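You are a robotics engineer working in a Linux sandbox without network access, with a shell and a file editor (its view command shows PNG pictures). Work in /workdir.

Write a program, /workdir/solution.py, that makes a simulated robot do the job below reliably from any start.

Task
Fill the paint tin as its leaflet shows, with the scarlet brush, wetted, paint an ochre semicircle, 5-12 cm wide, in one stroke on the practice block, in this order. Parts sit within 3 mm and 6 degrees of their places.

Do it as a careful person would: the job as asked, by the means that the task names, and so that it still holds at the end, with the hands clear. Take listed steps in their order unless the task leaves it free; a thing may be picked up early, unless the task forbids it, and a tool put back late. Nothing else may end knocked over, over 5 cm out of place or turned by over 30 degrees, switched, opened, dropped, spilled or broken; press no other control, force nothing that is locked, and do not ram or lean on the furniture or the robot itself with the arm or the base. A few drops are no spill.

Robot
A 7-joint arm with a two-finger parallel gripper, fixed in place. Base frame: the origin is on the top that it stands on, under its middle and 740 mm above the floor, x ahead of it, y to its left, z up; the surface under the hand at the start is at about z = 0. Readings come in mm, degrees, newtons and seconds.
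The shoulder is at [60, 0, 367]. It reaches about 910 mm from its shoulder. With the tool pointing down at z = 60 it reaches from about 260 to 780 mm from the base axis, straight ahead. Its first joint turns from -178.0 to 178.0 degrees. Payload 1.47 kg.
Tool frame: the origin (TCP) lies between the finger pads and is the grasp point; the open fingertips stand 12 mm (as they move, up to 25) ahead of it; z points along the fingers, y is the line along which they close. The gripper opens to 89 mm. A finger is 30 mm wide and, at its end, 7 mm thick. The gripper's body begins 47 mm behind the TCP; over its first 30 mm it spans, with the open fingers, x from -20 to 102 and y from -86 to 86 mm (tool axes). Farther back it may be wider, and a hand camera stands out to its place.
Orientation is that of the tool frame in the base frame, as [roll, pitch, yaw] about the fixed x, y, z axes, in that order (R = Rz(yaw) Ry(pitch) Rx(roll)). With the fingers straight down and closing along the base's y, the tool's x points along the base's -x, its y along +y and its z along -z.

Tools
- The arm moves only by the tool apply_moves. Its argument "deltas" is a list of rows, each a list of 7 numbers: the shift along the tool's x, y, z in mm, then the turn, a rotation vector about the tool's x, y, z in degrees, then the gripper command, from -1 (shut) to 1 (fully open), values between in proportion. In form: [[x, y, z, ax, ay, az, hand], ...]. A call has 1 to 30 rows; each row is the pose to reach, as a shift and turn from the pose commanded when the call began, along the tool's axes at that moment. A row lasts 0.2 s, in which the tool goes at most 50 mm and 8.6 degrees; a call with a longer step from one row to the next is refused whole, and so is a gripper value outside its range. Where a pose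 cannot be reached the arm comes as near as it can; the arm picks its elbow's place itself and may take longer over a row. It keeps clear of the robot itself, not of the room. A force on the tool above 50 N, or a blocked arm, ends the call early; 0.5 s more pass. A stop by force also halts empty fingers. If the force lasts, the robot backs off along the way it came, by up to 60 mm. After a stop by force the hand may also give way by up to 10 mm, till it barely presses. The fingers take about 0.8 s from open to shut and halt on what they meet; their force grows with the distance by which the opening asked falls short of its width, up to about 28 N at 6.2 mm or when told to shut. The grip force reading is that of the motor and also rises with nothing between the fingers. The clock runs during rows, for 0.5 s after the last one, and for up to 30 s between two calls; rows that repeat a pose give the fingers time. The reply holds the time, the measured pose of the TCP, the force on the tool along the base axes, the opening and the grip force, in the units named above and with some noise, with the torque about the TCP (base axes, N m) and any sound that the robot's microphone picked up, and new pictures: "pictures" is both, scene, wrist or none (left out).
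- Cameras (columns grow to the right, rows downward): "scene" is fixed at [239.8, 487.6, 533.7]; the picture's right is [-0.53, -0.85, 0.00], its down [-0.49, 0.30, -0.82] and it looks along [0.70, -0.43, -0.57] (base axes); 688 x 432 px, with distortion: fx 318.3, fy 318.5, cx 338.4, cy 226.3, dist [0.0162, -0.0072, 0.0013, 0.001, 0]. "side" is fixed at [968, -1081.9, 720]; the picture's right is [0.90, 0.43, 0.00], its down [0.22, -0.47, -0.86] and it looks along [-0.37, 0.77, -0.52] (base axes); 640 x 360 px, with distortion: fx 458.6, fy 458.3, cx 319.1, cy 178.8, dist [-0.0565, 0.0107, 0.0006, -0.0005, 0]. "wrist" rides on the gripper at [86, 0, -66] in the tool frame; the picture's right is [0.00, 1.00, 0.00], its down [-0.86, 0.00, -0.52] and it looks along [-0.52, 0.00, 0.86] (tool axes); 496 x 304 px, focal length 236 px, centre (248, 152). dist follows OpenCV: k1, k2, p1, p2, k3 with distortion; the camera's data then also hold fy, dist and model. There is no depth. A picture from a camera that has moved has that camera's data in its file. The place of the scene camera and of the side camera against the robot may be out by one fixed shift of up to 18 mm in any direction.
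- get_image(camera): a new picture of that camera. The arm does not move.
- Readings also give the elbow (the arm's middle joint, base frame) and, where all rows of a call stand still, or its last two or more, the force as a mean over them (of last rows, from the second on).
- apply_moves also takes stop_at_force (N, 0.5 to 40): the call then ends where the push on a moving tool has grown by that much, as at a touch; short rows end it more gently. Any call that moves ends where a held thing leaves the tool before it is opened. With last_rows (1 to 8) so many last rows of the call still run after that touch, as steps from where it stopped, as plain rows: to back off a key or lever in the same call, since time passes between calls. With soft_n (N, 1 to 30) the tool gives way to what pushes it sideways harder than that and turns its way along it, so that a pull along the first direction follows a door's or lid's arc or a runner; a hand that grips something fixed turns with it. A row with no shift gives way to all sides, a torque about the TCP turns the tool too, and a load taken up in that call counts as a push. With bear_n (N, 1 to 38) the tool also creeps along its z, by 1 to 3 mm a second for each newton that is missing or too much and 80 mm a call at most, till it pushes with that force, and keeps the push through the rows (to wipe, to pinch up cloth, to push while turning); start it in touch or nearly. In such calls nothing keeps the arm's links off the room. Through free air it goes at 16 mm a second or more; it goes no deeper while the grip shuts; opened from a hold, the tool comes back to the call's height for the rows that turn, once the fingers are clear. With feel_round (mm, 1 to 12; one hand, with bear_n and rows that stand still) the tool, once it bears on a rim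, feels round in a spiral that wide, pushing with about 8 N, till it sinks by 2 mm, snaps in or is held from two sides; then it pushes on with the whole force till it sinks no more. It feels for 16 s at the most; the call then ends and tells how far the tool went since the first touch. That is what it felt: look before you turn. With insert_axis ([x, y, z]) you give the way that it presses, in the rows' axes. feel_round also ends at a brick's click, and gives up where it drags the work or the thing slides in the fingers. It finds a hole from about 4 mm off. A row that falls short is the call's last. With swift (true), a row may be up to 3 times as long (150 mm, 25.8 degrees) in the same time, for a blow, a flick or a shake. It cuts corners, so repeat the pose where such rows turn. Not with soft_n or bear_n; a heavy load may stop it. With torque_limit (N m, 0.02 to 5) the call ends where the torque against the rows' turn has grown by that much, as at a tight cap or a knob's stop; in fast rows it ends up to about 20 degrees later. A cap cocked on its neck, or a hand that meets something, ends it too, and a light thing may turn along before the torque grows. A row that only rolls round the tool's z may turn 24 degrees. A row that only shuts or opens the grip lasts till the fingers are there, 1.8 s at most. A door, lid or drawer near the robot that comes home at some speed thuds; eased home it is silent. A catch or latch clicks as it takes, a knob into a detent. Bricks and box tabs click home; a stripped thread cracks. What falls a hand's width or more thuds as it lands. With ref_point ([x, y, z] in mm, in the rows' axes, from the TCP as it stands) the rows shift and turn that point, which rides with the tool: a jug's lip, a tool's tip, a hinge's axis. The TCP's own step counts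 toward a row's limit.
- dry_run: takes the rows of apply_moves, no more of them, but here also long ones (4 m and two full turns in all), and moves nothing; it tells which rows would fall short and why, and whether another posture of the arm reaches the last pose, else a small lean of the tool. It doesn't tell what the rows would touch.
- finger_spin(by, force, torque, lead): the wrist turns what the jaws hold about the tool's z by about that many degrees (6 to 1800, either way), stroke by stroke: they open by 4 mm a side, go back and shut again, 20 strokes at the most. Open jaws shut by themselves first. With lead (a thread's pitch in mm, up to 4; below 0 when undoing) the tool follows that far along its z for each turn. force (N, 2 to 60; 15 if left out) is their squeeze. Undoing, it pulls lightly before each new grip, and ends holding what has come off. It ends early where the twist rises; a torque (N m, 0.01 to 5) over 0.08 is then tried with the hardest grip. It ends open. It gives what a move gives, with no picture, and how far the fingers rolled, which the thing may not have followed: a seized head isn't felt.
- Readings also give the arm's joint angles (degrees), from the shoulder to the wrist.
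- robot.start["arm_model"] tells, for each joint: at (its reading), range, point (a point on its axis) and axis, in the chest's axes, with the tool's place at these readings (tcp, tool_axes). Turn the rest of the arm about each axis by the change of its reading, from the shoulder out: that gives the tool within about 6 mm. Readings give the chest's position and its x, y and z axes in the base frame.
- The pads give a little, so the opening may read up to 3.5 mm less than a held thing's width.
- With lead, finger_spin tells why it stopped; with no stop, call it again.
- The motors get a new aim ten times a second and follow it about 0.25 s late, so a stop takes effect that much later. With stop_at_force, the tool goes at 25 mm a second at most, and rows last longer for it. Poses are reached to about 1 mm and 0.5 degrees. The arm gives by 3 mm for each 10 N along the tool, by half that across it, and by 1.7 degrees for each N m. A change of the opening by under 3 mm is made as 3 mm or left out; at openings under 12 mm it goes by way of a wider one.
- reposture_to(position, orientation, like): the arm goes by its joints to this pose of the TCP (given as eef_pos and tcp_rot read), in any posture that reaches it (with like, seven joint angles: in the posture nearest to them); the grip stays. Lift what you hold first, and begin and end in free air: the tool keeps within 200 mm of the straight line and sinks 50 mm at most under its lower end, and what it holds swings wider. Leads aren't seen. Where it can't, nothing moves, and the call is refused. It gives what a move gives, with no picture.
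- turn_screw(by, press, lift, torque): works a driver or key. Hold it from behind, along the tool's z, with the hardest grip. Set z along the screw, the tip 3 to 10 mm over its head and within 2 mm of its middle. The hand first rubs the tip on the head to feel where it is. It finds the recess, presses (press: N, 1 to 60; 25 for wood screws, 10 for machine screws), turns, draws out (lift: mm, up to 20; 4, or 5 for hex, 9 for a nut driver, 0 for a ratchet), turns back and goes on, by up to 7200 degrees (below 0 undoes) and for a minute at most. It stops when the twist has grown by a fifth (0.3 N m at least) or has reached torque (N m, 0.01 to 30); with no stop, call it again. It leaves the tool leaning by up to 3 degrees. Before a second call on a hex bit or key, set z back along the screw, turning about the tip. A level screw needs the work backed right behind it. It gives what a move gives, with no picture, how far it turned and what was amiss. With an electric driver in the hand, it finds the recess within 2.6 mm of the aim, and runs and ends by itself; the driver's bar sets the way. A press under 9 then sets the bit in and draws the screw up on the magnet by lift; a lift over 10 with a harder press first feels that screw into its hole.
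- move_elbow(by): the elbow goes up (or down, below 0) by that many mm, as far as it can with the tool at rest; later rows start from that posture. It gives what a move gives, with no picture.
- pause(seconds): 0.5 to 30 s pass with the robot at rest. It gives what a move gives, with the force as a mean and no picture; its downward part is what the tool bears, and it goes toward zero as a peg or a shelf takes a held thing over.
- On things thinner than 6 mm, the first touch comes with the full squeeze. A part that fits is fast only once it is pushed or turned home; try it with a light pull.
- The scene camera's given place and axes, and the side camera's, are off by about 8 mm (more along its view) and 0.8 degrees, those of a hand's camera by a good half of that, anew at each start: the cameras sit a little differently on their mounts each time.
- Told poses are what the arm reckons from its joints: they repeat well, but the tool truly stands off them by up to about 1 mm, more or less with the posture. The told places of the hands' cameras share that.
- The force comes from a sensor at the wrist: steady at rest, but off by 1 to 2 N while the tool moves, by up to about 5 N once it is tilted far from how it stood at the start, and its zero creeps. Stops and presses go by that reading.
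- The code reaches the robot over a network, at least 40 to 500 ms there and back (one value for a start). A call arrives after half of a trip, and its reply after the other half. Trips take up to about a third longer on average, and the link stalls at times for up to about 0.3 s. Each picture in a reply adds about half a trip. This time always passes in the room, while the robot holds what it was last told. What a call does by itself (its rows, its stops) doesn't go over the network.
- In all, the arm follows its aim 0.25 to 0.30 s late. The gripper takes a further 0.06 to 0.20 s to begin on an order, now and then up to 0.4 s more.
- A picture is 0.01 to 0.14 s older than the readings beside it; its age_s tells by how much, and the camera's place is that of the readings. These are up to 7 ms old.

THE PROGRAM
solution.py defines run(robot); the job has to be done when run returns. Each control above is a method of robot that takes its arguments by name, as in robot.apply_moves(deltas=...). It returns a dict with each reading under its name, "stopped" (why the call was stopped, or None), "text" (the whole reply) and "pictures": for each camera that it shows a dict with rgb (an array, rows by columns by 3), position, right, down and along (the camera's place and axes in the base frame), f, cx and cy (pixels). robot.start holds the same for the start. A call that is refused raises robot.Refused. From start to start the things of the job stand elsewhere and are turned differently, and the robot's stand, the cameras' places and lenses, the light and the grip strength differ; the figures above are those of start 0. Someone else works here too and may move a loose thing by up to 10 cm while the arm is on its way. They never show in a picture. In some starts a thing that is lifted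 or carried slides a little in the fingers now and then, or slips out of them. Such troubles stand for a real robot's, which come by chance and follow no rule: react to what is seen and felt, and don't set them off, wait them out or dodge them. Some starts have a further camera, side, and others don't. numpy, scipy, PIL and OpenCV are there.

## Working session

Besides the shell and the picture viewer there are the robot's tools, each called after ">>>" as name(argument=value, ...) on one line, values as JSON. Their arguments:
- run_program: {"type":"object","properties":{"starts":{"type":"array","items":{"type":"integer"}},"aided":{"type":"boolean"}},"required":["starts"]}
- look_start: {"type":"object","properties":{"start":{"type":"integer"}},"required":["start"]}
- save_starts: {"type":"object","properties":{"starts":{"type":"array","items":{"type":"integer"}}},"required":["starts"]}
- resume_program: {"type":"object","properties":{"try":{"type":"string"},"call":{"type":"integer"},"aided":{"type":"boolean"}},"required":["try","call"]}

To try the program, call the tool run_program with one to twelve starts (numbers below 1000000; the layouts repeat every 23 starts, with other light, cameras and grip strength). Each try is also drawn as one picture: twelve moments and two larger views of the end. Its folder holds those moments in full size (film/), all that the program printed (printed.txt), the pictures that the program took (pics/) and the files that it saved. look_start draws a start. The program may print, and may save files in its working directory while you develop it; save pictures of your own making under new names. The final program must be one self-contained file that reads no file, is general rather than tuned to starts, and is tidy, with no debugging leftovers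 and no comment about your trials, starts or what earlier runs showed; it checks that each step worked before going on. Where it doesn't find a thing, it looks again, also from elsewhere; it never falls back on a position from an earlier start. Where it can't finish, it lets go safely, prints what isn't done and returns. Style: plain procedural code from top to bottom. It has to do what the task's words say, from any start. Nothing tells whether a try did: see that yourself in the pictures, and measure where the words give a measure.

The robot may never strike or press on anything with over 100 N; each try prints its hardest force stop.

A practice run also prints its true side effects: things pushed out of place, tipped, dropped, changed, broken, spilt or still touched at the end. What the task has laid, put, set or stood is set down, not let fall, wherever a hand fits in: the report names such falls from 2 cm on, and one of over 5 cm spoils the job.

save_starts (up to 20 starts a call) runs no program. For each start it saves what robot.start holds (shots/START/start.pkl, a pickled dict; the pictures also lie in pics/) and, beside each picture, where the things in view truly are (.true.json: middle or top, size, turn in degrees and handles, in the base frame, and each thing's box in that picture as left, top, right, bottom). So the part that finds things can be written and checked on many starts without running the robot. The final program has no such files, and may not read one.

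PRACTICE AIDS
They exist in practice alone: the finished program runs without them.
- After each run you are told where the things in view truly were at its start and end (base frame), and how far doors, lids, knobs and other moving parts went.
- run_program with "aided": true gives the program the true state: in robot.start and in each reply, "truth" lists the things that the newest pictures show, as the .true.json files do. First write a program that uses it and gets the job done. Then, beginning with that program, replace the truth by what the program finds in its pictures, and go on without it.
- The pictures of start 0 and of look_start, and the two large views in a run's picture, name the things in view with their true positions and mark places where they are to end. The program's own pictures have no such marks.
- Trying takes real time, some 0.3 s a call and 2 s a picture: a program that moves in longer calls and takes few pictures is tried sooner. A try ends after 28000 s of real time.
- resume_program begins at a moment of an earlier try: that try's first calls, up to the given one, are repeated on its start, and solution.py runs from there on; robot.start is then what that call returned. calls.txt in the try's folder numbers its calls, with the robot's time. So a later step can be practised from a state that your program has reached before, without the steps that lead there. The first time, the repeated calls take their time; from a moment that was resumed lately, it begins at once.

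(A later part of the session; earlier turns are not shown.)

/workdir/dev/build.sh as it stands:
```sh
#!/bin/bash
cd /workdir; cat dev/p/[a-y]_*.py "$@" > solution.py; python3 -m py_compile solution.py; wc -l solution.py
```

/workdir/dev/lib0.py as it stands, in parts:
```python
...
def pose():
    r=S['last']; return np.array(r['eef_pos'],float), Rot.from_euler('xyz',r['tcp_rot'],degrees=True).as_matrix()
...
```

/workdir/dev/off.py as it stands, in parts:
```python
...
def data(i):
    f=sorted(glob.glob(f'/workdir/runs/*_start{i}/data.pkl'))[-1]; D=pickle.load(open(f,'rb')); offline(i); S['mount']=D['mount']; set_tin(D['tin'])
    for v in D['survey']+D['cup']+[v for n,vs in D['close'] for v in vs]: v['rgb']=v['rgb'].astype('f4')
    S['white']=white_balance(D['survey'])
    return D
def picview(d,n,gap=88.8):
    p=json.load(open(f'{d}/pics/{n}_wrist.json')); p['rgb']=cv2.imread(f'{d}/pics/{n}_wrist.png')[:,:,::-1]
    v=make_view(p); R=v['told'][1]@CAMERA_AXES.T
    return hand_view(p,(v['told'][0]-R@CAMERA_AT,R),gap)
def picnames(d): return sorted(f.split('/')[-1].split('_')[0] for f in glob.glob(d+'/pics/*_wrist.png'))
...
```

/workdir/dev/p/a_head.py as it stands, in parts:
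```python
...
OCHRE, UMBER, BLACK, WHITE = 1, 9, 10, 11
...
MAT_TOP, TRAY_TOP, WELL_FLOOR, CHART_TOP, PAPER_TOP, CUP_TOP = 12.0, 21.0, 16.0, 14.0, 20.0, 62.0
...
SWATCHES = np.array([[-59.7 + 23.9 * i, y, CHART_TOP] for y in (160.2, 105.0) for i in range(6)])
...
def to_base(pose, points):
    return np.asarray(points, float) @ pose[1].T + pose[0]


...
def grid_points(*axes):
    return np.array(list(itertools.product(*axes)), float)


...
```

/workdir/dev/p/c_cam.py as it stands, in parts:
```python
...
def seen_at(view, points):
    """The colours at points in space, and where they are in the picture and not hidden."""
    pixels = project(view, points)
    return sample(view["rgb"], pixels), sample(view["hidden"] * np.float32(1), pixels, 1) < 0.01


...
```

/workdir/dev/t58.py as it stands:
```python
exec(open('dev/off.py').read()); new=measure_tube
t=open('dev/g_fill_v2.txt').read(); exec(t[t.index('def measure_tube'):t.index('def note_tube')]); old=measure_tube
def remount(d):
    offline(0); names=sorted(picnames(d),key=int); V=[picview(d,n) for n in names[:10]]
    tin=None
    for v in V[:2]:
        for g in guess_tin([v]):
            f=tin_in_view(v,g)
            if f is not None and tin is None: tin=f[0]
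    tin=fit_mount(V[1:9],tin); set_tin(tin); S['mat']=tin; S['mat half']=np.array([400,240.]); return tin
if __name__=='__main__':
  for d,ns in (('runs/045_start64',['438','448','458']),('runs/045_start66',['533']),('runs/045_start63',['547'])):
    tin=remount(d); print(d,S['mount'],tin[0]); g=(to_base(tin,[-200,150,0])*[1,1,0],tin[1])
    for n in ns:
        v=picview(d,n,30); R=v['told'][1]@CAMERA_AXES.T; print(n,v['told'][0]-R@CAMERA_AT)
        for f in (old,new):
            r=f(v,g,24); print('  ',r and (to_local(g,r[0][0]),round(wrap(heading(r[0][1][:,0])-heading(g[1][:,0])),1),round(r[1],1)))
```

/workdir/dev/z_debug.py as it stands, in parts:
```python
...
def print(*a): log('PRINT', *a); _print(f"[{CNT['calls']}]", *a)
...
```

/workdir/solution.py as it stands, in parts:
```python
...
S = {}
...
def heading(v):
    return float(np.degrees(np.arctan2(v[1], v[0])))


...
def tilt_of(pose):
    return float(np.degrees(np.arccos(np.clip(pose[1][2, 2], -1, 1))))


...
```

View /workdir/runs/091_start163/film.png

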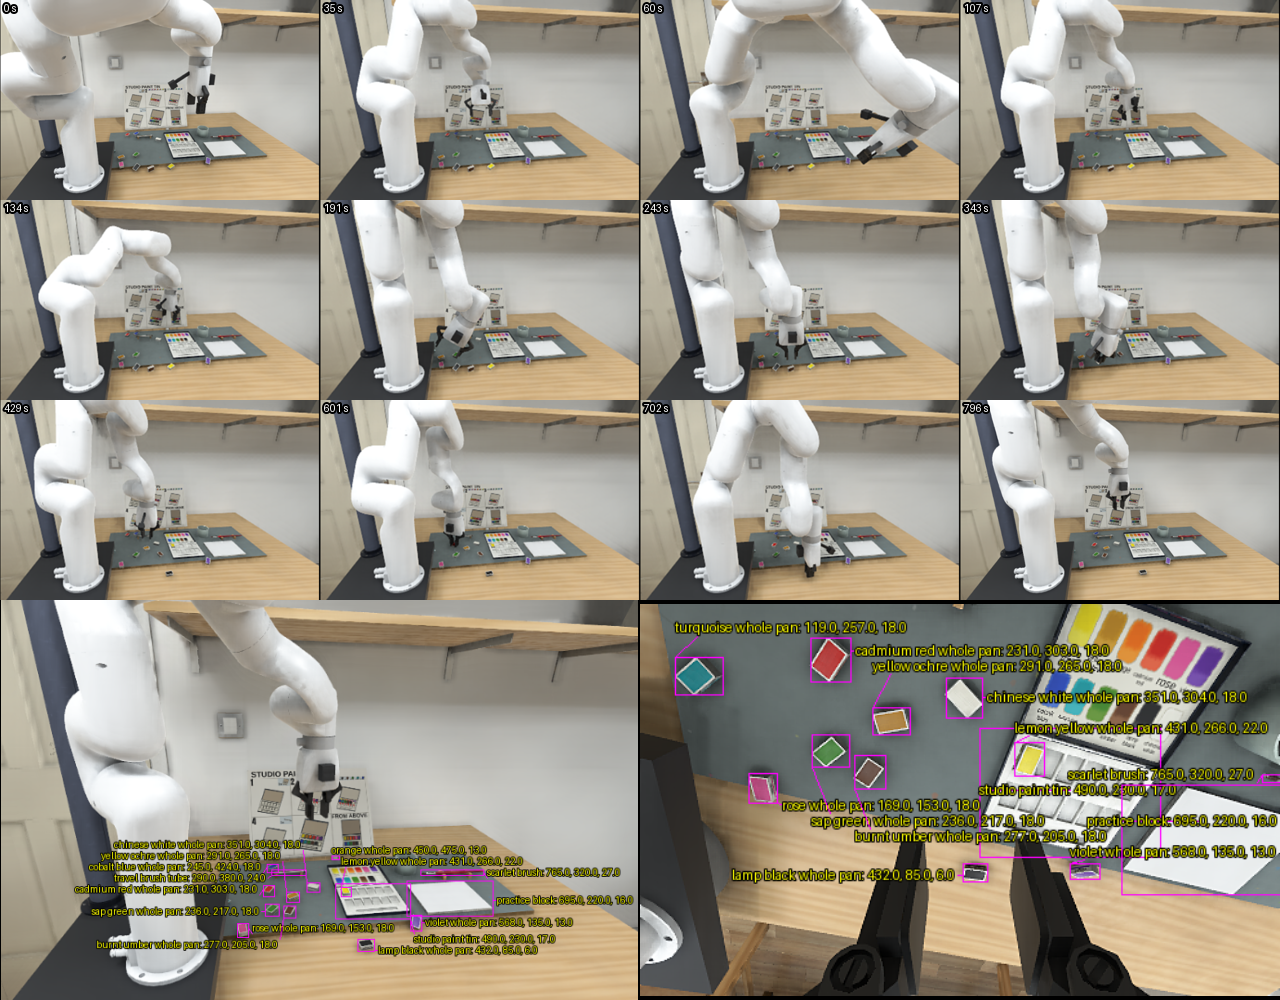

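View /workdir/v/a91.png

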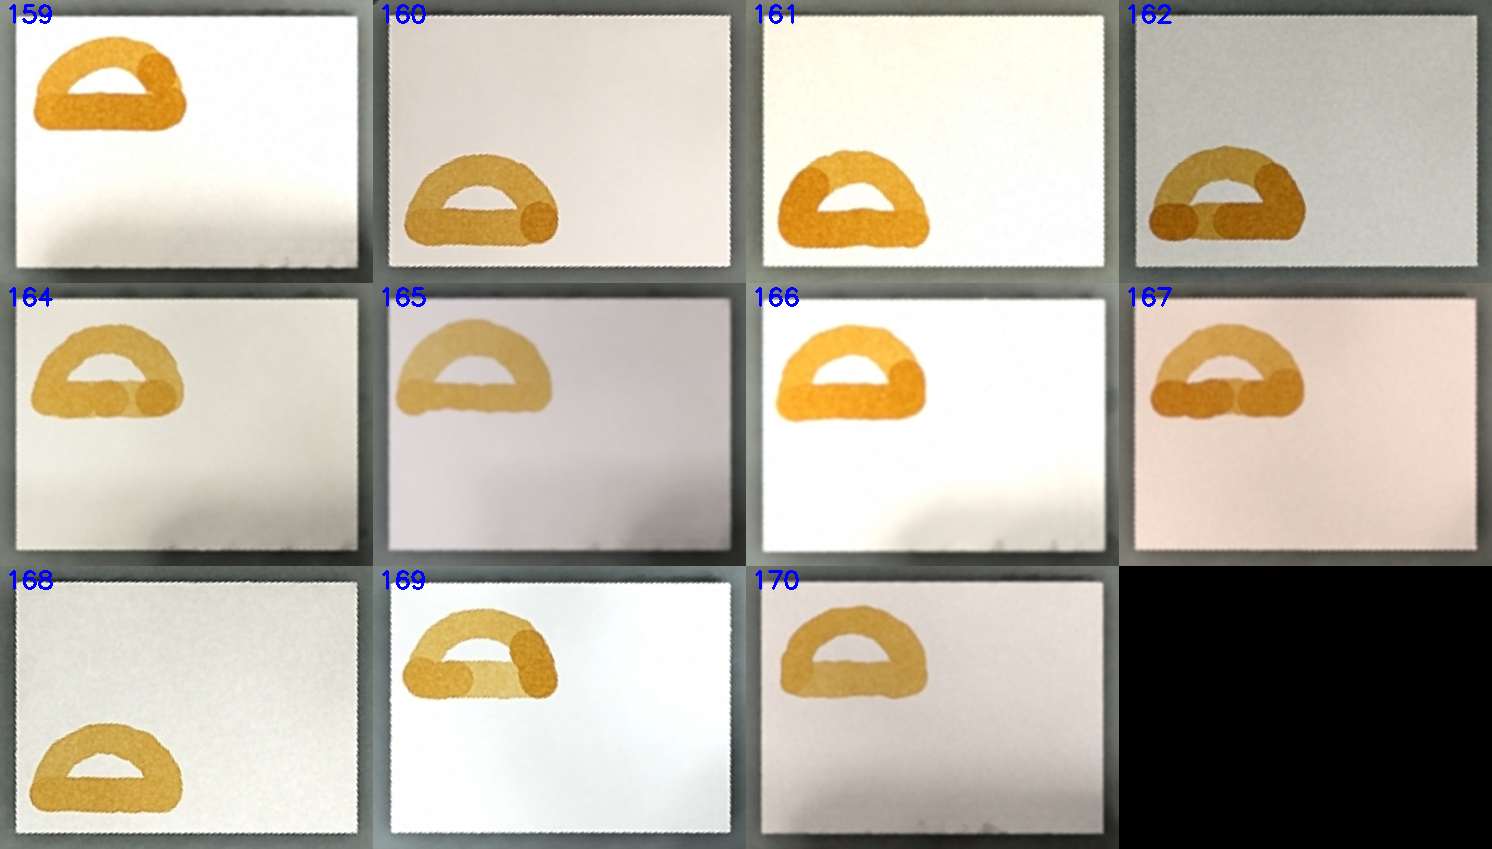

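```bash
cd /workdir && cat dev/p/e_pan.py; grep -n "def white_balance" -A16 dev/p/*.py | cut -d- -f3- 
```

```text
# ---------------------------------------------------------------- seeing pans

def pan_edges():
    """Short pieces of the edges that show on a pan: (middle, step, normal, other normal, kind, weight).

    A pan's frame has x across, y along and z out of the paint. A piece borders the face with the first
    normal, which lies to the left of its step. The kinds are 0 for the box's own edges, 1 for the
    lettering on the long sides, and 2 for the paint and the stripe of its colour.
    """
    x, y, z = np.eye(3)
    patches = [(z * PAN[2], z, x * PAINT[0], y * PAINT[1], 2, -1.0)]
    for side in (1, -1):
        patches += [(side * z * PAN[2], side * z, x * PAN[0], y * PAN[1], 0, 1.0),
                    (side * y * PAN[1], side * y, x * PAN[0], z * PAN[2], 0, 1.0),
                    (side * x * PAN[0], side * x, y * PAN[1], z * PAN[2], 0, 1.0),
                    (side * x * PAN[0] + z * LETTERING, side * x, y * 9, z * 1.2, 1, -0.35),
                    (side * x * PAN[0] + z * STRIPE, side * x, y * 12.5, z * 1.2, 2, -0.7)]
    pieces = []
    for centre, normal, first, second, kind, weight in patches:
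        for across, along in ((first, second), (second, first)):
            count = int(round(np.linalg.norm(along) / 2.8))
            for side, k in itertools.product((1, -1), range(count)):
                outward = unit(across) * side
                if kind or np.abs(normal).argmax() > np.abs(outward).argmax():
                    pieces.append((centre + side * across + along * ((2 * k + 1) / count - 1),
                                   np.cross(normal, outward) * 2 * np.linalg.norm(along) / count,
                                   normal, outward * (kind == 0), kind, weight))
    return [np.array(column, np.float32) for column in zip(*pieces)]


def slopes(view, blur):
    """How the picture's whiteness changes from pixel to pixel; nothing changes where it is hidden."""
    if blur not in view.setdefault("slopes", {}):
        rgb = view["rgb"] / S["white"]
        white = np.sqrt(np.maximum(1.3 * rgb.min(axis=2) - 0.3 * rgb.max(axis=2), 0) + 15)
        white = cv2.GaussianBlur(white, (0, 0), blur)
        rise = np.dstack(np.gradient(white)[::-1]) * (1 - view["hidden"][..., None]) * (0.9 + 0.9 * blur)
        view["slopes"][blur] = rise.astype(np.float32)
    return view["slopes"][blur]


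def pan_scores(views, centres, turns, blur):
    """For many poses, how well the outline, the lettering and the coloured parts show in the pictures."""
    middle, step, normal, other, kind, weight = S["edges"]
    scores = np.zeros((len(centres), 3), np.float32)
    lit = [np.clip(0.45 + 0.55 * turns[:, 2].astype(np.float32) @ n.T, 0.35, 1) for n in (normal, other)]
    pale_ground = on_white(centres)[:, None] * np.float32(0.5)
    lit = np.where(kind == 0, lit[0] - pale_ground, weight), lit[1] - pale_ground
    for view in views:
        axes = (view["pose"][1].T @ turns).astype(np.float32)
        x, y, z = np.moveaxis(axes @ middle.T + to_local(view["pose"], centres).astype(np.float32)[..., None], 1, 0)
        dx, dy, dz = np.moveaxis(axes @ step.T, 1, 0)
        u, v = x / z, y / z
        du, dv = dx - u * dz, dy - v * dz
        length = np.hypot(du, dv) + 1e-6
        near, far = (np.clip(-4 * (nx * u + ny * v + nz) - 0.2, 0, 1)
                     for n in (normal, other) for nx, ny, nz in [np.moveaxis(axes @ n.T, 1, 0)])
        rise = sample(slopes(view, blur), np.stack([u, v], axis=-1) * view["focal"] + view["centre"])
        seen = np.tanh((rise[..., 0] * dv - rise[..., 1] * du) / length / EDGE_CONTRAST)
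        expected = near * lit[0] - far * lit[1]
        crease = near * far * np.maximum(0.6 - np.abs(expected), 0)
        evidence = (expected * seen + crease * np.abs(seen) - 0.25 * (np.abs(expected) + crease)) * length
        scores += evidence @ (kind[:, None] == np.arange(3)).astype(np.float32)
    return scores / len(views)


def resting_centres(places, turns):
    """Pan centres for places (x, y, height of the lowest corner)."""
    return places + UP * (np.abs(turns[:, 2]) @ PAN)[:, None]


def search_pan(views, places, turns, play, rounds, others=()):
    """Improve many guesses by chance steps, keeping fewer each round: the best (score, pose).

    play is the size of the first steps in x, y and height, and in turn about the base's x, y and z.
    A guess does not count where one of the other pans is.
    """
    scale = float(np.mean([view["focal"][0] / np.linalg.norm(view["pose"][0] - places[0]) for view in views]))
    families = len(places)
    for kept, children, share in rounds:
        blur = round(max(0.6, 1.3 * scale * share), 1)
        centres = resting_centres(places, turns)
        parts = np.concatenate([pan_scores(views, centres[k:k + 2000], turns[k:k + 2000], blur)
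                                for k in range(0, len(places), 2000)])
        scores = parts[:, 0] + parts[:, 1] + np.maximum(parts[:, 2], 0)
        for other in others:
            scores[np.all(np.abs(to_local(other, centres)) < PAN + [3, 3, 1.5], axis=1)] = -100
        scores = scores.reshape(families, -1)
        best = np.argsort(-scores.max(axis=1))[:kept]
        best = best * scores.shape[1] + scores[best].argmax(axis=1)
        result = float(scores.max()), (centres[best[0]], turns[best[0]])
        steps = S["chance"].normal(size=(len(best), children, 6)) * play * share
        steps[:, 0] = 0
        places = (places[best, None] + steps[..., :3]).reshape(-1, 3)
        turns = Rotation.from_rotvec(steps[..., 3:].reshape(-1, 3), degrees=True).as_matrix() @ np.repeat(
            turns[best], children, axis=0)
        families = len(best)
    return result


def flat_pan(views, place, reach, levels, others=()):
    """The best fit of a pan that lies flat with its paint up."""
    spread = np.arange(-reach, reach + 0.1, 1.6)
    guesses = grid_points(spread, spread, levels, np.arange(0, 180, 10))
    turns = Rotation.from_euler("z", guesses[:, 3:], degrees=True).as_matrix()
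    return search_pan(views, guesses[:, :3] + place * [1, 1, 0], turns, np.array([1, 1, 0, 0, 0, 5]),
                      [(30, 20, 1), (10, 30, 0.5), (4, 40, 0.25), (2, 40, 0.12), (1, 1, 0.1)], others)


def any_pan(views, place, reach, levels, others=()):
    """The best fit of a pan that lies or leans in any way."""
    chance, count = S["chance"], 14000
    roll = chance.choice([0, 90, 180], count, p=[0.6, 0.25, 0.15])
    pitch = 90 * (chance.random(count) < 0.04)
    lean = chance.uniform(12, 48, count) * (chance.random(count) < np.where(roll == 0, 0.9, 0.4))
    towards, yaw = chance.uniform(0, 360, (2, count))
    turns = (Rotation.from_euler("ZXZ", np.c_[towards, lean, yaw], degrees=True)
             * Rotation.from_euler("XY", np.c_[pitch, roll], degrees=True)).as_matrix()
    places = np.c_[place[:2] + chance.normal(size=(count, 2)) * reach / 2, chance.choice(levels, count)]
    return search_pan(views, places, turns, np.array([1.1, 1.1, 0.8, 6, 6, 5]),
                      [(250, 14, 1), (120, 16, 0.9), (50, 24, 0.7), (20, 40, 0.5), (10, 60, 0.35), (5, 80, 0.25),
                       (2, 120, 0.15), (1, 150, 0.1), (1, 1, 0.1)], others)


def tilt_of(pose):
    return float(np.degrees(np.arccos(np.clip(pose[1][2, 2], -1, 1))))


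def paint_colour(views, pose):
    """The paint's colour in the pictures that show it, or None."""
    spots = to_base(pose, grid_points(np.linspace(-5, 5, 4), np.linspace(-10, 10, 6), (PAN[2],)))
    colours = [np.median(rgb, axis=0) for view in views for rgb, visible in [seen_at(view, spots)]
               if visible.all() and unit(view["pose"][0] - pose[0]) @ pose[1][:, 2] > 0.35]
    return min(colours, key=min, default=None)


dev/p/d_survey.py:131:def white_balance(views):
    """How the camera shows white, from the chart in the lid, as factors near 1."""
    paper = to_base(S["tin"], grid_points(SWATCHES[WHITE, 0] + np.arange(-4, 5, 2),
                                          SWATCHES[WHITE, 1] + np.arange(-10, 11, 2), (CHART_TOP,)))
    whites = [np.median(rgb, axis=0) for view in views for rgb, visible in [seen_at(view, paper)] if visible.all()]
    white = min(whites, key=max, default=np.ones(3))
    return (white / white.mean()).astype(np.float32)


def warmth(rgb):
    rgb = rgb / S["white"]
    return (rgb[..., 0] - rgb[..., 2]) / (rgb.sum(axis=-1) + 30)


def find_mat(views):
    """Measure the mat that the tin lies on, and the leaflet that leans behind it."""
    points = bench_grid(MAT_TOP, 1.5)
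```

```bash
cd /workdir && python3 - <<'EOF'
import cv2,glob,numpy as np
fs=sorted(glob.glob('runs/091_start163/pics/*_wrist.png')); print(len(fs))
fs=fs[-48:]
ims=[]
for f in fs:
    im=cv2.resize(cv2.imread(f),None,fx=.6,fy=.6,interpolation=cv2.INTER_AREA); cv2.putText(im,f.split('/')[-1][:3],(2,14),0,.5,(0,0,255),1); ims.append(im)
cv2.imwrite('v/c.png',np.vstack([np.hstack(ims[k:k+6]) for k in range(0,48,6)]))
EOF
cat > dev/z_log.py <<'EOF'


np.set_printoptions(suppress=True, precision=0, linewidth=170)
_note_pan, _fill_well, _take_pan, _colour_number = note_pan, fill_well, take_pan, colour_number
LAST = [None]
def colour_number(rgb):
    LAST[0] = rgb / S["white"]
    return _colour_number(rgb)
def note_pan(pose, colour):
    print(round(S["now"]["time"]), "note", pose[0], "t%.0f" % tilt_of(pose), colour, LAST[0])
    return _note_pan(pose, colour)
def take_pan(pan, plan):
    before = pan["pose"]
    print(round(S["now"]["time"]), "take", pan["pose"][0], pan["colour"], np.round(plan["grip"]), "side" in plan)
    r = _take_pan(pan, plan)
    if not r: print("   lies differently", before[0], heading(before[1][:, 0]), pan["pose"][0], heading(pan["pose"][1][:, 0]))
    return r
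def fill_well(i):
    if i == 3: raise SystemExit
    return _fill_well(i)
_run = run
def run(robot):
    try: _run(robot)
    except SystemExit: pass
EOF
dev/build.sh dev/z_log.py
```

```text
89
2319 solution.py
```

View /workdir/v/c.png

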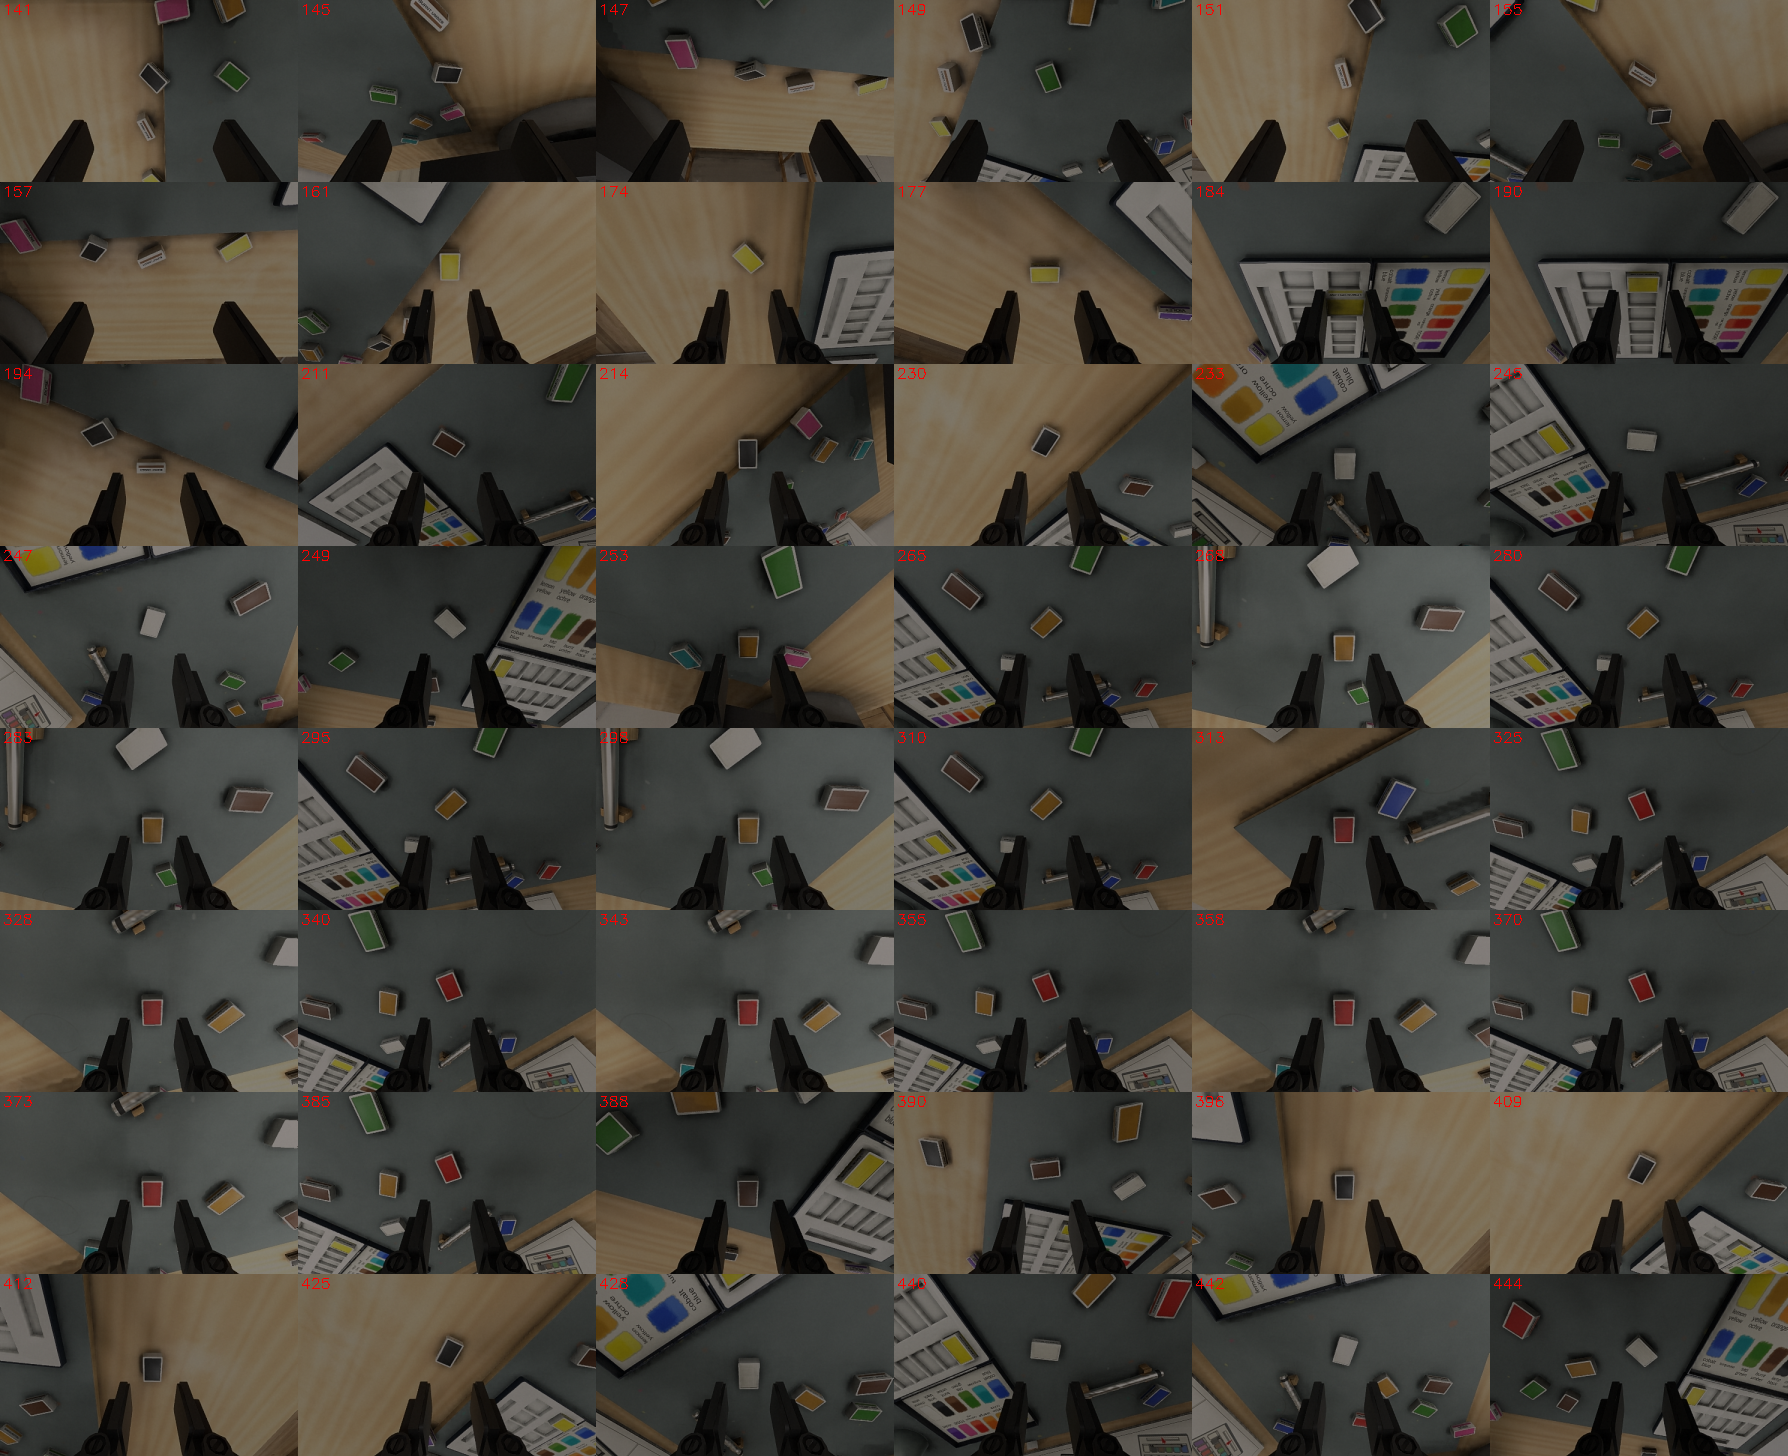

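>>> run_program(starts=[163])

```text
start 163: the program ran to its end; ended at 879 s after 433 calls; force stops 0; side effects: none; picture: runs/092_start163/film.png
truly, at the start (base frame, mm): studio paint tin middle [490.0, 230.0, 17.0], turned 0.0 degrees; lemon yellow whole pan middle [389.0, 127.0, 6.0], turned 126.0 degrees; yellow ochre whole pan middle [165.0, 206.0, 18.0], turned 116.0 degrees; orange whole pan middle [450.0, 475.0, 13.0], turned -22.0 degrees; cadmium red whole pan middle [193.0, 417.0, 18.0], turned 153.0 degrees; rose whole pan middle [169.0, 153.0, 18.0], turned -171.0 degrees; violet whole pan middle [568.0, 135.0, 13.0], turned 155.0 degrees; cobalt blue whole pan middle [245.0, 424.0, 18.0], turned -46.0 degrees; turquoise whole pan middle [119.0, 257.0, 18.0], turned -43.0 degrees; sap green whole pan middle [236.0, 217.0, 18.0], turned 142.0 degrees; burnt umber whole pan middle [297.0, 122.0, 10.0], turned 122.0 degrees; lamp black whole pan middle [235.0, 134.0, 13.0], turned 141.0 degrees; chinese white whole pan middle [367.0, 345.0, 18.0], turned -120.0 degrees; travel brush tube middle [290.0, 380.0, 24.0], turned 0.0 degrees; scarlet brush middle [765.0, 320.0, 27.0], turned 180.0 degrees; practice block middle [695.0, 220.0, 16.0], turned 0.0 degrees
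truly, at the end (base frame, mm): studio paint tin middle [490.0, 230.0, 17.0], turned 0.0 degrees; lemon yellow whole pan middle [431.0, 266.0, 22.0], turned 180.0 degrees; yellow ochre whole pan middle [211.0, 325.0, 18.0], turned 161.0 degrees; orange whole pan middle [330.0, 283.0, 18.0], turned -22.0 degrees; cadmium red whole pan middle [271.0, 305.0, 18.0], turned 151.0 degrees; rose whole pan middle [169.0, 153.0, 18.0], turned -171.0 degrees; violet whole pan middle [568.0, 135.0, 13.0], turned 155.0 degrees; cobalt blue whole pan middle [245.0, 424.0, 18.0], turned -46.0 degrees; turquoise whole pan middle [119.0, 257.0, 18.0], turned -43.0 degrees; sap green whole pan middle [236.0, 217.0, 18.0], turned 142.0 degrees; burnt umber whole pan middle [351.0, 205.0, 18.0], turned 24.0 degrees; lamp black whole pan middle [370.0, 86.0, 6.0], turned 96.0 degrees; chinese white whole pan middle [470.0, 86.0, 6.0], turned -120.0 degrees; travel brush tube middle [290.0, 380.0, 24.0], turned 0.0 degrees; scarlet brush middle [765.0, 320.0, 27.0], turned 180.0 degrees; practice block middle [695.0, 220.0, 16.0], turned 0.0 degrees
43. 25. 69.]
215 note [170. 154.  18.] t0 4 [71. 29. 49.]
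218 note [237. 218.  18.] t0 8 [32. 62. 24.]
234 note [235. 135.  13.] t27 10 [26. 25. 27.]
251 note [297. 122.  10.] t91 None [26. 25. 27.]
251 take [390. 127.   5.] 0 [270.   0.   0. -12.   4.] False
282 note [390. 127.   6.] t0 0 [127. 121.  32.]
Trying again: the fingers met something on the way down
290 take [390. 127.   6.] 0 [  0.   0.   0. -12.   4.] False
320 note [431.  88.   6.] t0 0 [107. 102.  31.]
320 take [431.  88.   6.] 0 [ 0.  0.  0.  0. -0.] True
344 take [297. 122.  10.] None [180. -70.   0.  -4.   1.] False
378 note [354. 207.  18.] t0 9 [38. 23. 16.]
378 take [451. 476.  13.] 9 [90. 40.  0.  4. -2.] False
416 note [331. 284.  18.] t0 2 [105.  47.  19.]
416 take [235. 135.  13.] 10 [270. -20.   0.   4.   3.] False
450 note [370.  86.   5.] t0 10 [28. 28. 30.]
450 take [354. 207.  18.] 9 [270.   0.   0.   0.   4.] False
476 note [351. 206.  18.] t0 9 [41. 26. 18.]
476 take [193. 417.  18.] 9 [270.   0.   0.   0.   4.] False
508 note [271. 307.  18.] t0 9 [90. 20. 19.]
508 take [368. 346.  18.] 10 [90.  0.  0.  0.  4.] False
551 note [452.  86.   6.] t0 10 [108. 107. 109.]
551 take [370.  86.   5.] 10 [270.   0.   0.   0.   4.] False
584 note [371.  86.   6.] t0 10 [26. 25. 27.]
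584 take [351. 206.  18.] 9 [270.   0.   0.   0.   4.] False
611 note [351. 206.  18.] t0 9 [41. 25. 18.]
611 take [351. 206.  18.] 9 [270.   0.   0.   0.   4.] False
638 note [352. 206.  18.] t0 9 [40. 25. 18.]
638 take [271. 307.  18.] 9 [270.   0.   0.   0.   4.] False
669 note [271. 306.  18.] t0 9 [94. 22. 22.]
669 take [271. 306.  18.] 9 [270.   0.   0.   0.   4.] False
699 note [272. 306.  18.] t0 9 [92. 21. 20.]
699 take [272. 306.  18.] 9 [270.   0.   0.   0.   4.] False
730 note [271. 306.  18.] t0 9 [91. 20. 19.]
730 take [271. 306.  18.] 9 [270.   0.   0.   0.   4.] False
760 note [271. 306.  18.] t0 9 [95. 22. 22.]
760 take [166. 206.  18.] 9 [270. -10.   0.   4.   1.] False
793 note [212. 326.  18.] t0 9 [89. 64. 25.]
793 take [452.  86.   6.] 10 [90.  0.  0.  0.  4.] False
834 note [470.  86.   5.] t0 10 [105. 105. 106.]
834 take [470.  86.   5.] 10 [90.  0.  0.  0.  4.] False
876 note [471.  86.   6.] t0 10 [108. 107. 108.]
Not done: the yellow ochre pan, the orange pan, the cadmium red pan, the rose pan, the violet pan, the cobalt blue pan, the turquoise pan, the sap green pan, the burnt umber pan, the lamp black pan, the chinese white pan, the tube, the semicircle, putting the brush back
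```

```bash
cd /workdir && cp dev/sol_v9.py solution.py
```

```text
(no output)
```

```bash
cd /workdir; for d in runs/*/pics; do n=$(ls $d | grep -c wrist.png); [ $n -gt 30 ] && echo -n "$d:$n "; done; echo; ls runs/*/data.pkl runs/*/dbg.pkl 2>/dev/null | wc -l; sed -n 1,78p dev/p/c_cam.py; sed -n 270,345p dev/p/c_cam.py; cat dev/review.py
```

```text
runs/090_start133/pics:56 runs/090_start137/pics:65 runs/090_start152/pics:63 runs/091_start159/pics:109 runs/091_start160/pics:165 runs/091_start161/pics:150 runs/091_start162/pics:212 runs/091_start163/pics:89 runs/091_start164/pics:109 runs/091_start165/pics:117 runs/091_start166/pics:122 runs/091_start167/pics:99 runs/091_start168/pics:118 runs/091_start169/pics:113 runs/091_start170/pics:99 runs/092_start163/pics:96 
60
# ---------------------------------------------------------------- cameras

def make_view(picture):
    axes = Rotation.from_matrix(np.c_[picture["right"], picture["down"], picture["along"]]).as_matrix()
    rgb = np.asarray(picture["rgb"], np.uint8)
    focal = np.array([picture["f"], picture.get("fy", picture["f"])], float)
    centre = np.array([picture["cx"], picture["cy"]], float) - 0.5
    if picture.get("dist") is not None:
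        lens = np.array([[focal[0], 0, centre[0]], [0, focal[1], centre[1]], [0, 0, 1]])
        rgb = cv2.undistort(rgb, lens, np.array(picture["dist"], float))
    told = np.array(picture["position"], float), axes
    return {"rgb": rgb.astype(np.float32), "told": told, "pose": told, "focal": focal, "centre": centre,
            "hidden": np.zeros(rgb.shape[:2], np.uint8)}


def mounted(told, mount):
    return to_base(told, mount[:3]), told[1] @ turn(mount[3:], 1)


def hand_view(picture, tool, gap):
    """A wrist picture with the camera's true place, and a mask of what the fingers and their load hide."""
    view = make_view(picture)
    view["pose"] = mounted(view["told"], S["mount"])
    tip, half = tip_ahead(gap), gap / 2
    parts = [grid_points((-15, 15), (half, half + 7), (tip, tip - 16)),
             grid_points((-15, 15), (half, half + 13), (tip - 16, tip - 45)),
             np.r_[grid_points((-18, 18), (half - 1, half + 18), (tip - 37, tip - 60)),
                   grid_points((-10, 10), (half * 0.72 + 56,), (tip - 70,))]]
    if S["load"] is not None:
        parts.append(np.concatenate([ball[:3] + (ball[3] + 2) * grid_points(*[(-1, 1)] * 3) for ball in S["load"]]))
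    for part, side in itertools.product(parts, (1, -1)):
        outline = project(view, to_base(tool, part * [1, side, 1]))
        cv2.fillConvexPoly(view["hidden"], cv2.convexHull(np.round(outline).astype(np.int32)), 1)
    reach = 5 if S["mount"].any() else 29
    view["hidden"] = cv2.dilate(view["hidden"], np.ones((reach, reach), np.uint8))
    return view


def look():
    reply = command("apply_moves", deltas=[[0, 0, 0, 0, 0, 0, S["grip"]]], pictures="wrist")
    return {**hand_view(reply["pictures"]["wrist"], tool_pose(), opening()), "posture": joints()}


def project(view, points, pose=None):
    local = to_local(pose or view["pose"], points)
    return local[..., :2] / np.maximum(local[..., 2:], 1.0) * view["focal"] + view["centre"]


def sight_line(view, pixel):
    flat = (np.asarray(pixel, float) - view["centre"]) / view["focal"]
    return np.concatenate([flat, np.ones_like(flat[..., :1])], axis=-1) @ view["pose"][1].T


def on_level(view, pixel, z):
    origin, line = view["pose"][0], sight_line(view, pixel)
    return origin + line * (z - origin[2]) / line[..., 2:]


def sample(image, pixels, outside=0):
    """An image's values at pixel positions (an array of any shape whose last axis is column, row)."""
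    flat = pixels.reshape(-1, 2).astype(np.float32)
    count = len(flat)
    flat = np.r_[flat, np.zeros((-count % 1024, 2), np.float32)].reshape(-1, 1024, 2)
    values = cv2.remap(image, flat, None, cv2.INTER_LINEAR, borderValue=(outside,) * 4)
    return values.reshape(-1, *image.shape[2:])[:count].reshape(pixels.shape[:-1] + image.shape[2:])


def seen_at(view, points):
    """The colours at points in space, and where they are in the picture and not hidden."""
    pixels = project(view, points)
    return sample(view["rgb"], pixels), sample(view["hidden"] * np.float32(1), pixels, 1) < 0.01


def level_grid(frame, low, high, z, pitch):
    x, y = np.meshgrid(np.arange(low[0], high[0] + 1e-6, pitch), np.arange(low[1], high[1] + 1e-6, pitch))
    return to_base(frame, np.dstack([x, y, np.full_like(x, z)]))




def set_tin(pose):
    S["tin"] = pose
    for name, (low, high) in TIN_PARTS.items():
        box_between(name, (pose[0] * [1, 1, 0], pose[1]), (*low, 0), high, 0.3)
    for i in S["seated"]:
        add_box(f"well {i}", (to_base(pose, [*WELLS[i], WELL_FLOOR + PAN[2]]), pose[1]), PAN, 0.3)


def guess_tin(views):
    """Likely places of the tin from pictures taken far off, best first."""
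    found = []
    for view in views:
        found += match_tin(view, flat_pose(150, 100, 0), 750, 6, list(range(0, 360, 8)), 2)
    found = [(score, pose) for score, pose in found if 200 < np.linalg.norm(pose[0]) < 850]
    support = [sum(s for s, other in found if np.linalg.norm(other[0] - pose[0]) < 50) + score
               for score, pose in found if score > 0.4]
    poses = [pose for score, pose in found if score > 0.4]
    return [poses[k] for k in np.argsort(support)[::-1]]


def find_tin():
    """Look for the tin with the hand's camera, first where the start's pictures suggest."""
    pictures = S["robot"].start["pictures"]
    views = [hand_view(p, tool_pose(), opening()) if name == "wrist" else make_view(p)
             for name, p in pictures.items()]
    bearing = heading(tool_pose()[0] - S["shoulder"])
    bearings = [heading(pose[0] - S["shoulder"]) for pose in guess_tin(views)[:2]]
    for bearing in bearings + [bearing + k for k in (0, 45, -45, 90, -90)]:
        p = S["shoulder"] * [1, 1, 0] + about_z(bearing) @ [420, 0, 360]
        if not travel_if_free(posture_for(p, hand_down(bearing, 25), opening())):
            continue
        view = look()
        for guess in guess_tin([view]):
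            fit = tin_in_view(view, guess)
            if fit is not None:
                return fit[0]
    raise Trouble("the paint tin was not found")


def calibrate(tin):
    """Work out how the hand's camera sits on its mount, from pictures of the tin from all round."""
    shots = []
    for yaw, tilt, distance, aside in ((0, 0, 230, 0.45), (0, 0, 230, 0), (180, 0, 230, -0.45), (180, 0, 230, 0),
                                       (-90, 25, 280, 0.5), (-90, 25, 280, -0.5), (90, 25, 220, 0), (-90, -5, 190, 0),
                                       (45, 25, 250, 0), (135, 25, 250, 0), (-30, 25, 230, 0), (-150, 25, 230, 0)):
        R = hand_down(heading(tin[1][:, 0]) + yaw, tilt)
        p = to_base(tin, [0, 40, 18]) - R @ (CAMERA_AT + distance * CAMERA_AXES @ unit([aside, -0.1, 1]))
        q = posture_for(p, R, opening(), room=15)
        if q is not None and len(shots) < 8:
            shots.append(q)
    return fit_mount([look() for q in sorted(shots, key=lambda q: q[6]) if travel_if_free(q)], tin)


def fit_mount(views, tin):
    def errors(x):
        seen = [mark_errors(view, marks, flat_pose(*x[6:]), mounted(view["told"], x[:6])) for view, marks in fits]
        return np.concatenate(seen + [x[:3] / 10, x[3:6], x[9:] * 2])

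    fits = [(view, fit[1]) for view in views for fit in [tin_in_view(view, tin)] if fit is not None]
    if len(fits) < 4:
        raise Trouble("too few clear pictures of the tin")
    x = np.array([0] * 6 + [*tin[0][:2], heading(tin[1][:, 0]), 0])
    for _ in range(3):
        x = least_squares(errors, x, loss="cauchy", f_scale=0.5).x
        fits = [(view, tin_marks({**view, "pose": mounted(view["told"], x[:6])}, flat_pose(*x[6:]), 2))
                for view in views]
    if np.median(np.abs(errors(x))) > 0.5:
        raise Trouble("the pictures of the tin do not agree")
    S["mount"] = x[:6]
    return flat_pose(*x[6:])


def find_tin_again():
    for slant in (None, S["tin"][1] @ [0, 0.5, -1]):
import os
src=open('dev/t58.py').read(); exec(src[:src.index("if __name__")])
blocks,tins=[],[]
dirs=sorted((d for r in sys.argv[1:] for d in glob.glob(f'runs/{r}*' if '_' in r else f'runs/{r}_start*')),key=lambda d:int(d.split('start')[1]))
for d in dirs:
    n=d.split('start')[1]; names=sorted(picnames(d),key=int)
    if 'Not done' in open(d+'/printed.txt').read(): print(n,'not done'); continue
    tin=remount(d); S['figures']={}
    guess=(to_base(tin,[205,-10,0])*[1,1,0],tin[1])
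    for nm in names[::-1][1:8]:
        v=picview(d,nm); blk=locate_thing('block',[v],guess,60)
        if blk is not None and seen_at(v,level_grid(blk,-BLOCK,BLOCK,PAPER_TOP,4))[1].mean()>0.9: break
    blk=(blk[0],blk[1]@about_z(180*(blk[1][:,0]@tin[1][:,0]<0)))
    im=seen_at(v,level_grid(blk,-BLOCK-8,BLOCK+8,PAPER_TOP,0.5))[0][::-1].copy()
    w=(im[...,0]-im[...,2])/(im.sum(axis=2)+30); inner=np.zeros(w.shape,bool); inner[18:-18,18:-18]=True
    m=((w>np.median(w)+0.07)&(im[...,0]>100)&inner).astype('u1'); k,lab,st,_=cv2.connectedComponentsWithStats(cv2.morphologyEx(m,cv2.MORPH_OPEN,np.ones((9,9),'u1')))
    print(n,'figures (w x h mm):',[(float(s[2]/2),float(s[3]/2)) for s in st[1:] if s[4]>1000],'rgb',np.median(im[lab==1+st[1:,4].argmax()],axis=0).round())
    cv2.putText(im,n,(5,22),0,0.8,(0,0,255),2); blocks.append(im)
    g=level_grid(tin,(-92,-72),(92,72),25,0.6); best=(-1,None)
    for nm in names[::-1][2:12]:
        v=picview(d,nm,10); c,vis=seen_at(v,g)
        q=vis.mean()+unit(v['pose'][0]-tin[0])[2]-np.linalg.norm(v['pose'][0]-tin[0])/1500
        if q>best[0]: best=(q,c)
    c=best[1][::-1].copy(); cv2.putText(c,n,(5,20),0,0.7,(255,0,0),2); tins.append(c)
tile(blocks,4,'a'); tile(tins,5,'b')
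```

```bash
cd /workdir && sed -n 97,131p dev/p/d_survey.py; sed -n 222,270p dev/p/d_survey.py; grep -n 'S\["white"\]' dev/p/[a-y]*.py | cut -c1-150
```

```text
    return pose if score > needed else None


def find_again(name, distance):
    """Look for a thing where it was, and failing that all over the bench: the picture from close by."""
    for _ in range(2):
        view = look_at(S[name][0] + UP * THINGS[name][2], distance)
        pose = locate_thing(name, [view], S[name], 20)
        if pose is not None:
            set_thing(name, pose)
            return view
        pose = locate_thing(name, survey(300), (S["tin"][0] * [1, 1, 0], S["tin"][1]), 450)
        if pose is not None:
            set_thing(name, pose)
    raise Trouble(f"the {name} was not found")


def on_tin(points, margin=0.0):
    x, y, _ = np.moveaxis(to_local(S["tin"], points), -1, 0)
    return within(x, y, (0, 63), (82 + margin, 126 + margin))


def over_tray(point):
    return bool(np.all(np.abs(to_local(S["tin"], point)[:2]) < TRAY))


def on_block(points):
    return np.all(np.abs(to_local(S["block"], points)[..., :2]) < BLOCK, axis=-1)


def on_white(points):
    return on_tin(points) | on_block(points)


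def white_balance(views):

def loose_spots(views):
    """Places where something new of a pan's size stands out from the bench, the clearest first."""
    points = bench_grid(14, 1.5)
    free = ~taken(points)
    total, weights = np.zeros(free.shape), np.full(free.shape, 1e-6)
    for view in views:
        clear = clear_sight(view, points) & free
        if clear.any():
            weight = clear * np.exp(-(np.linalg.norm((points - view["pose"][0])[..., :2], axis=2) / 130) ** 2)
            total += weight * np.minimum(standing_out(filled(seen_at(view, points)[0], clear)), 70)
            weights += weight
    for pan in S["pans"]:
        total[np.linalg.norm((points - pan["pose"][0])[..., :2], axis=2) < 18] = 0
    return peaks_of(total / weights, points, 14)


def new_spots(before, view):
    """Places where something has come to lie since an earlier picture from the same posture."""
    points = bench_grid(18, 1.5)
    clear = clear_sight(view, points) & clear_sight(before, points)
    for i in S["seated"]:
        clear &= ~within(*np.moveaxis(to_local(S["tin"], points)[..., :2], -1, 0), WELLS[i], PAN + 7)
    now, then = seen_at(view, points)[0], seen_at(before, points)[0]
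    change = np.linalg.norm(contrasts(now - np.clip(now, cv2.erode(then, None), cv2.dilate(then, None))), axis=2)
    standing = np.reshape(loose_spots([view]), (-1, 3))
    return [spot for spot in peaks_of(np.minimum(change, 70) * clear, points, 20)
            if taken(spot, "leaflet") or np.any(np.linalg.norm(standing - spot, axis=1) < 18)]


dev/p/d_survey.py:141:    rgb = rgb / S["white"]
dev/p/e_pan.py:34:        rgb = view["rgb"] / S["white"]
dev/p/f_find.py:5:    red, green, blue = rgb = rgb / S["white"]
dev/p/h_paint.py:240:    tuft = seen_at(view, points)[0] / S["white"]
dev/p/y_main.py:20:    S["white"] = white_balance(views)
```

```bash
cd /workdir && sed -n 1,30p dev/t58.py; ls runs/*/data.pkl | sed 's/runs.//; s/.data.pkl//' | tr '\n' ' '; cat > dev/t100.py <<'EOF'
src=open('dev/t58.py').read(); exec(src[:src.index("if __name__")])
def levels(views):
    paper = to_base(S["tin"], grid_points(SWATCHES[WHITE, 0] + np.arange(-4, 5, 2), SWATCHES[WHITE, 1] + np.arange(-10, 11, 2), (CHART_TOP,)))
    return np.array([np.median(rgb, axis=0).mean() for view in views for rgb, visible in [seen_at(view, paper)] if visible.all()])
if __name__=='__main__':
  out=[]
  for d in sorted(glob.glob('runs/09[01]_*')):
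    tin=remount(d); names=sorted(picnames(d),key=int)
    L=levels([picview(d,n) for n in names[2:10]]); M=levels([picview(d,n) for n in names[10:22]])
    out.append((np.median(L),d[5:],L.min(),L.max(),M.min(),M.max()))
  for o in sorted(out): print('%.0f %s cal %.0f..%.0f survey %.0f..%.0f'%o)
  out=[]
  for f in sorted(glob.glob('runs/*/data.pkl')):
    i=int(f.split('start')[1].split('/')[0])
    try: D=data(i)
    except Exception as e: continue
    M=levels(D['survey']); out.append((round(M.min()),round(M.max()),i))
  print(sorted(set(out)))
EOF
python3 dev/t100.py
```

```text
exec(open('dev/off.py').read()); new=measure_tube
t=open('dev/g_fill_v2.txt').read(); exec(t[t.index('def measure_tube'):t.index('def note_tube')]); old=measure_tube
def remount(d):
    offline(0); names=sorted(picnames(d),key=int); V=[picview(d,n) for n in names[:10]]
    tin=None
    for v in V[:2]:
        for g in guess_tin([v]):
            f=tin_in_view(v,g)
            if f is not None and tin is None: tin=f[0]
    tin=fit_mount(V[1:9],tin); set_tin(tin); S['mat']=tin; S['mat half']=np.array([400,240.]); return tin
if __name__=='__main__':
  for d,ns in (('runs/045_start64',['438','448','458']),('runs/045_start66',['533']),('runs/045_start63',['547'])):
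    tin=remount(d); print(d,S['mount'],tin[0]); g=(to_base(tin,[-200,150,0])*[1,1,0],tin[1])
    for n in ns:
        v=picview(d,n,30); R=v['told'][1]@CAMERA_AXES.T; print(n,v['told'][0]-R@CAMERA_AT)
        for f in (old,new):
            r=f(v,g,24); print('  ',r and (to_local(g,r[0][0]),round(wrap(heading(r[0][1][:,0])-heading(g[1][:,0])),1),round(r[1],1)))
011_start2 012_start14 012_start16 012_start18 012_start20 012_start22 012_start4 012_start6 97 091_start163 cal 86..109 survey 99..123
178 091_start170 cal 173..203 survey 217..230
179 091_start162 cal 165..218 survey 184..226
190 091_start165 cal 181..201 survey 207..227
197 090_start152 cal 154..220 survey 219..233
201 091_start160 cal 183..214 survey 226..226
201 091_start167 cal 187..219 survey 222..240
206 091_start169 cal 194..223 survey 212..249
214 090_start137 cal 188..228 survey 232..232
221 091_start168 cal 190..240 survey 191..244
222 090_start133 cal 204..244 survey 215..215
223 091_start164 cal 189..246 survey 226..239
229 091_start166 cal 209..248 survey 254..255
231 091_start161 cal 217..249 survey 222..254
233 091_start159 cal 204..241 survey 238..254
[(194, 220, 18), (214, 246, 16), (218, 229, 22), (219, 231, 14), (221, 245, 20), (231, 250, 6), (239, 254, 4), (254, 255, 2)]
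```

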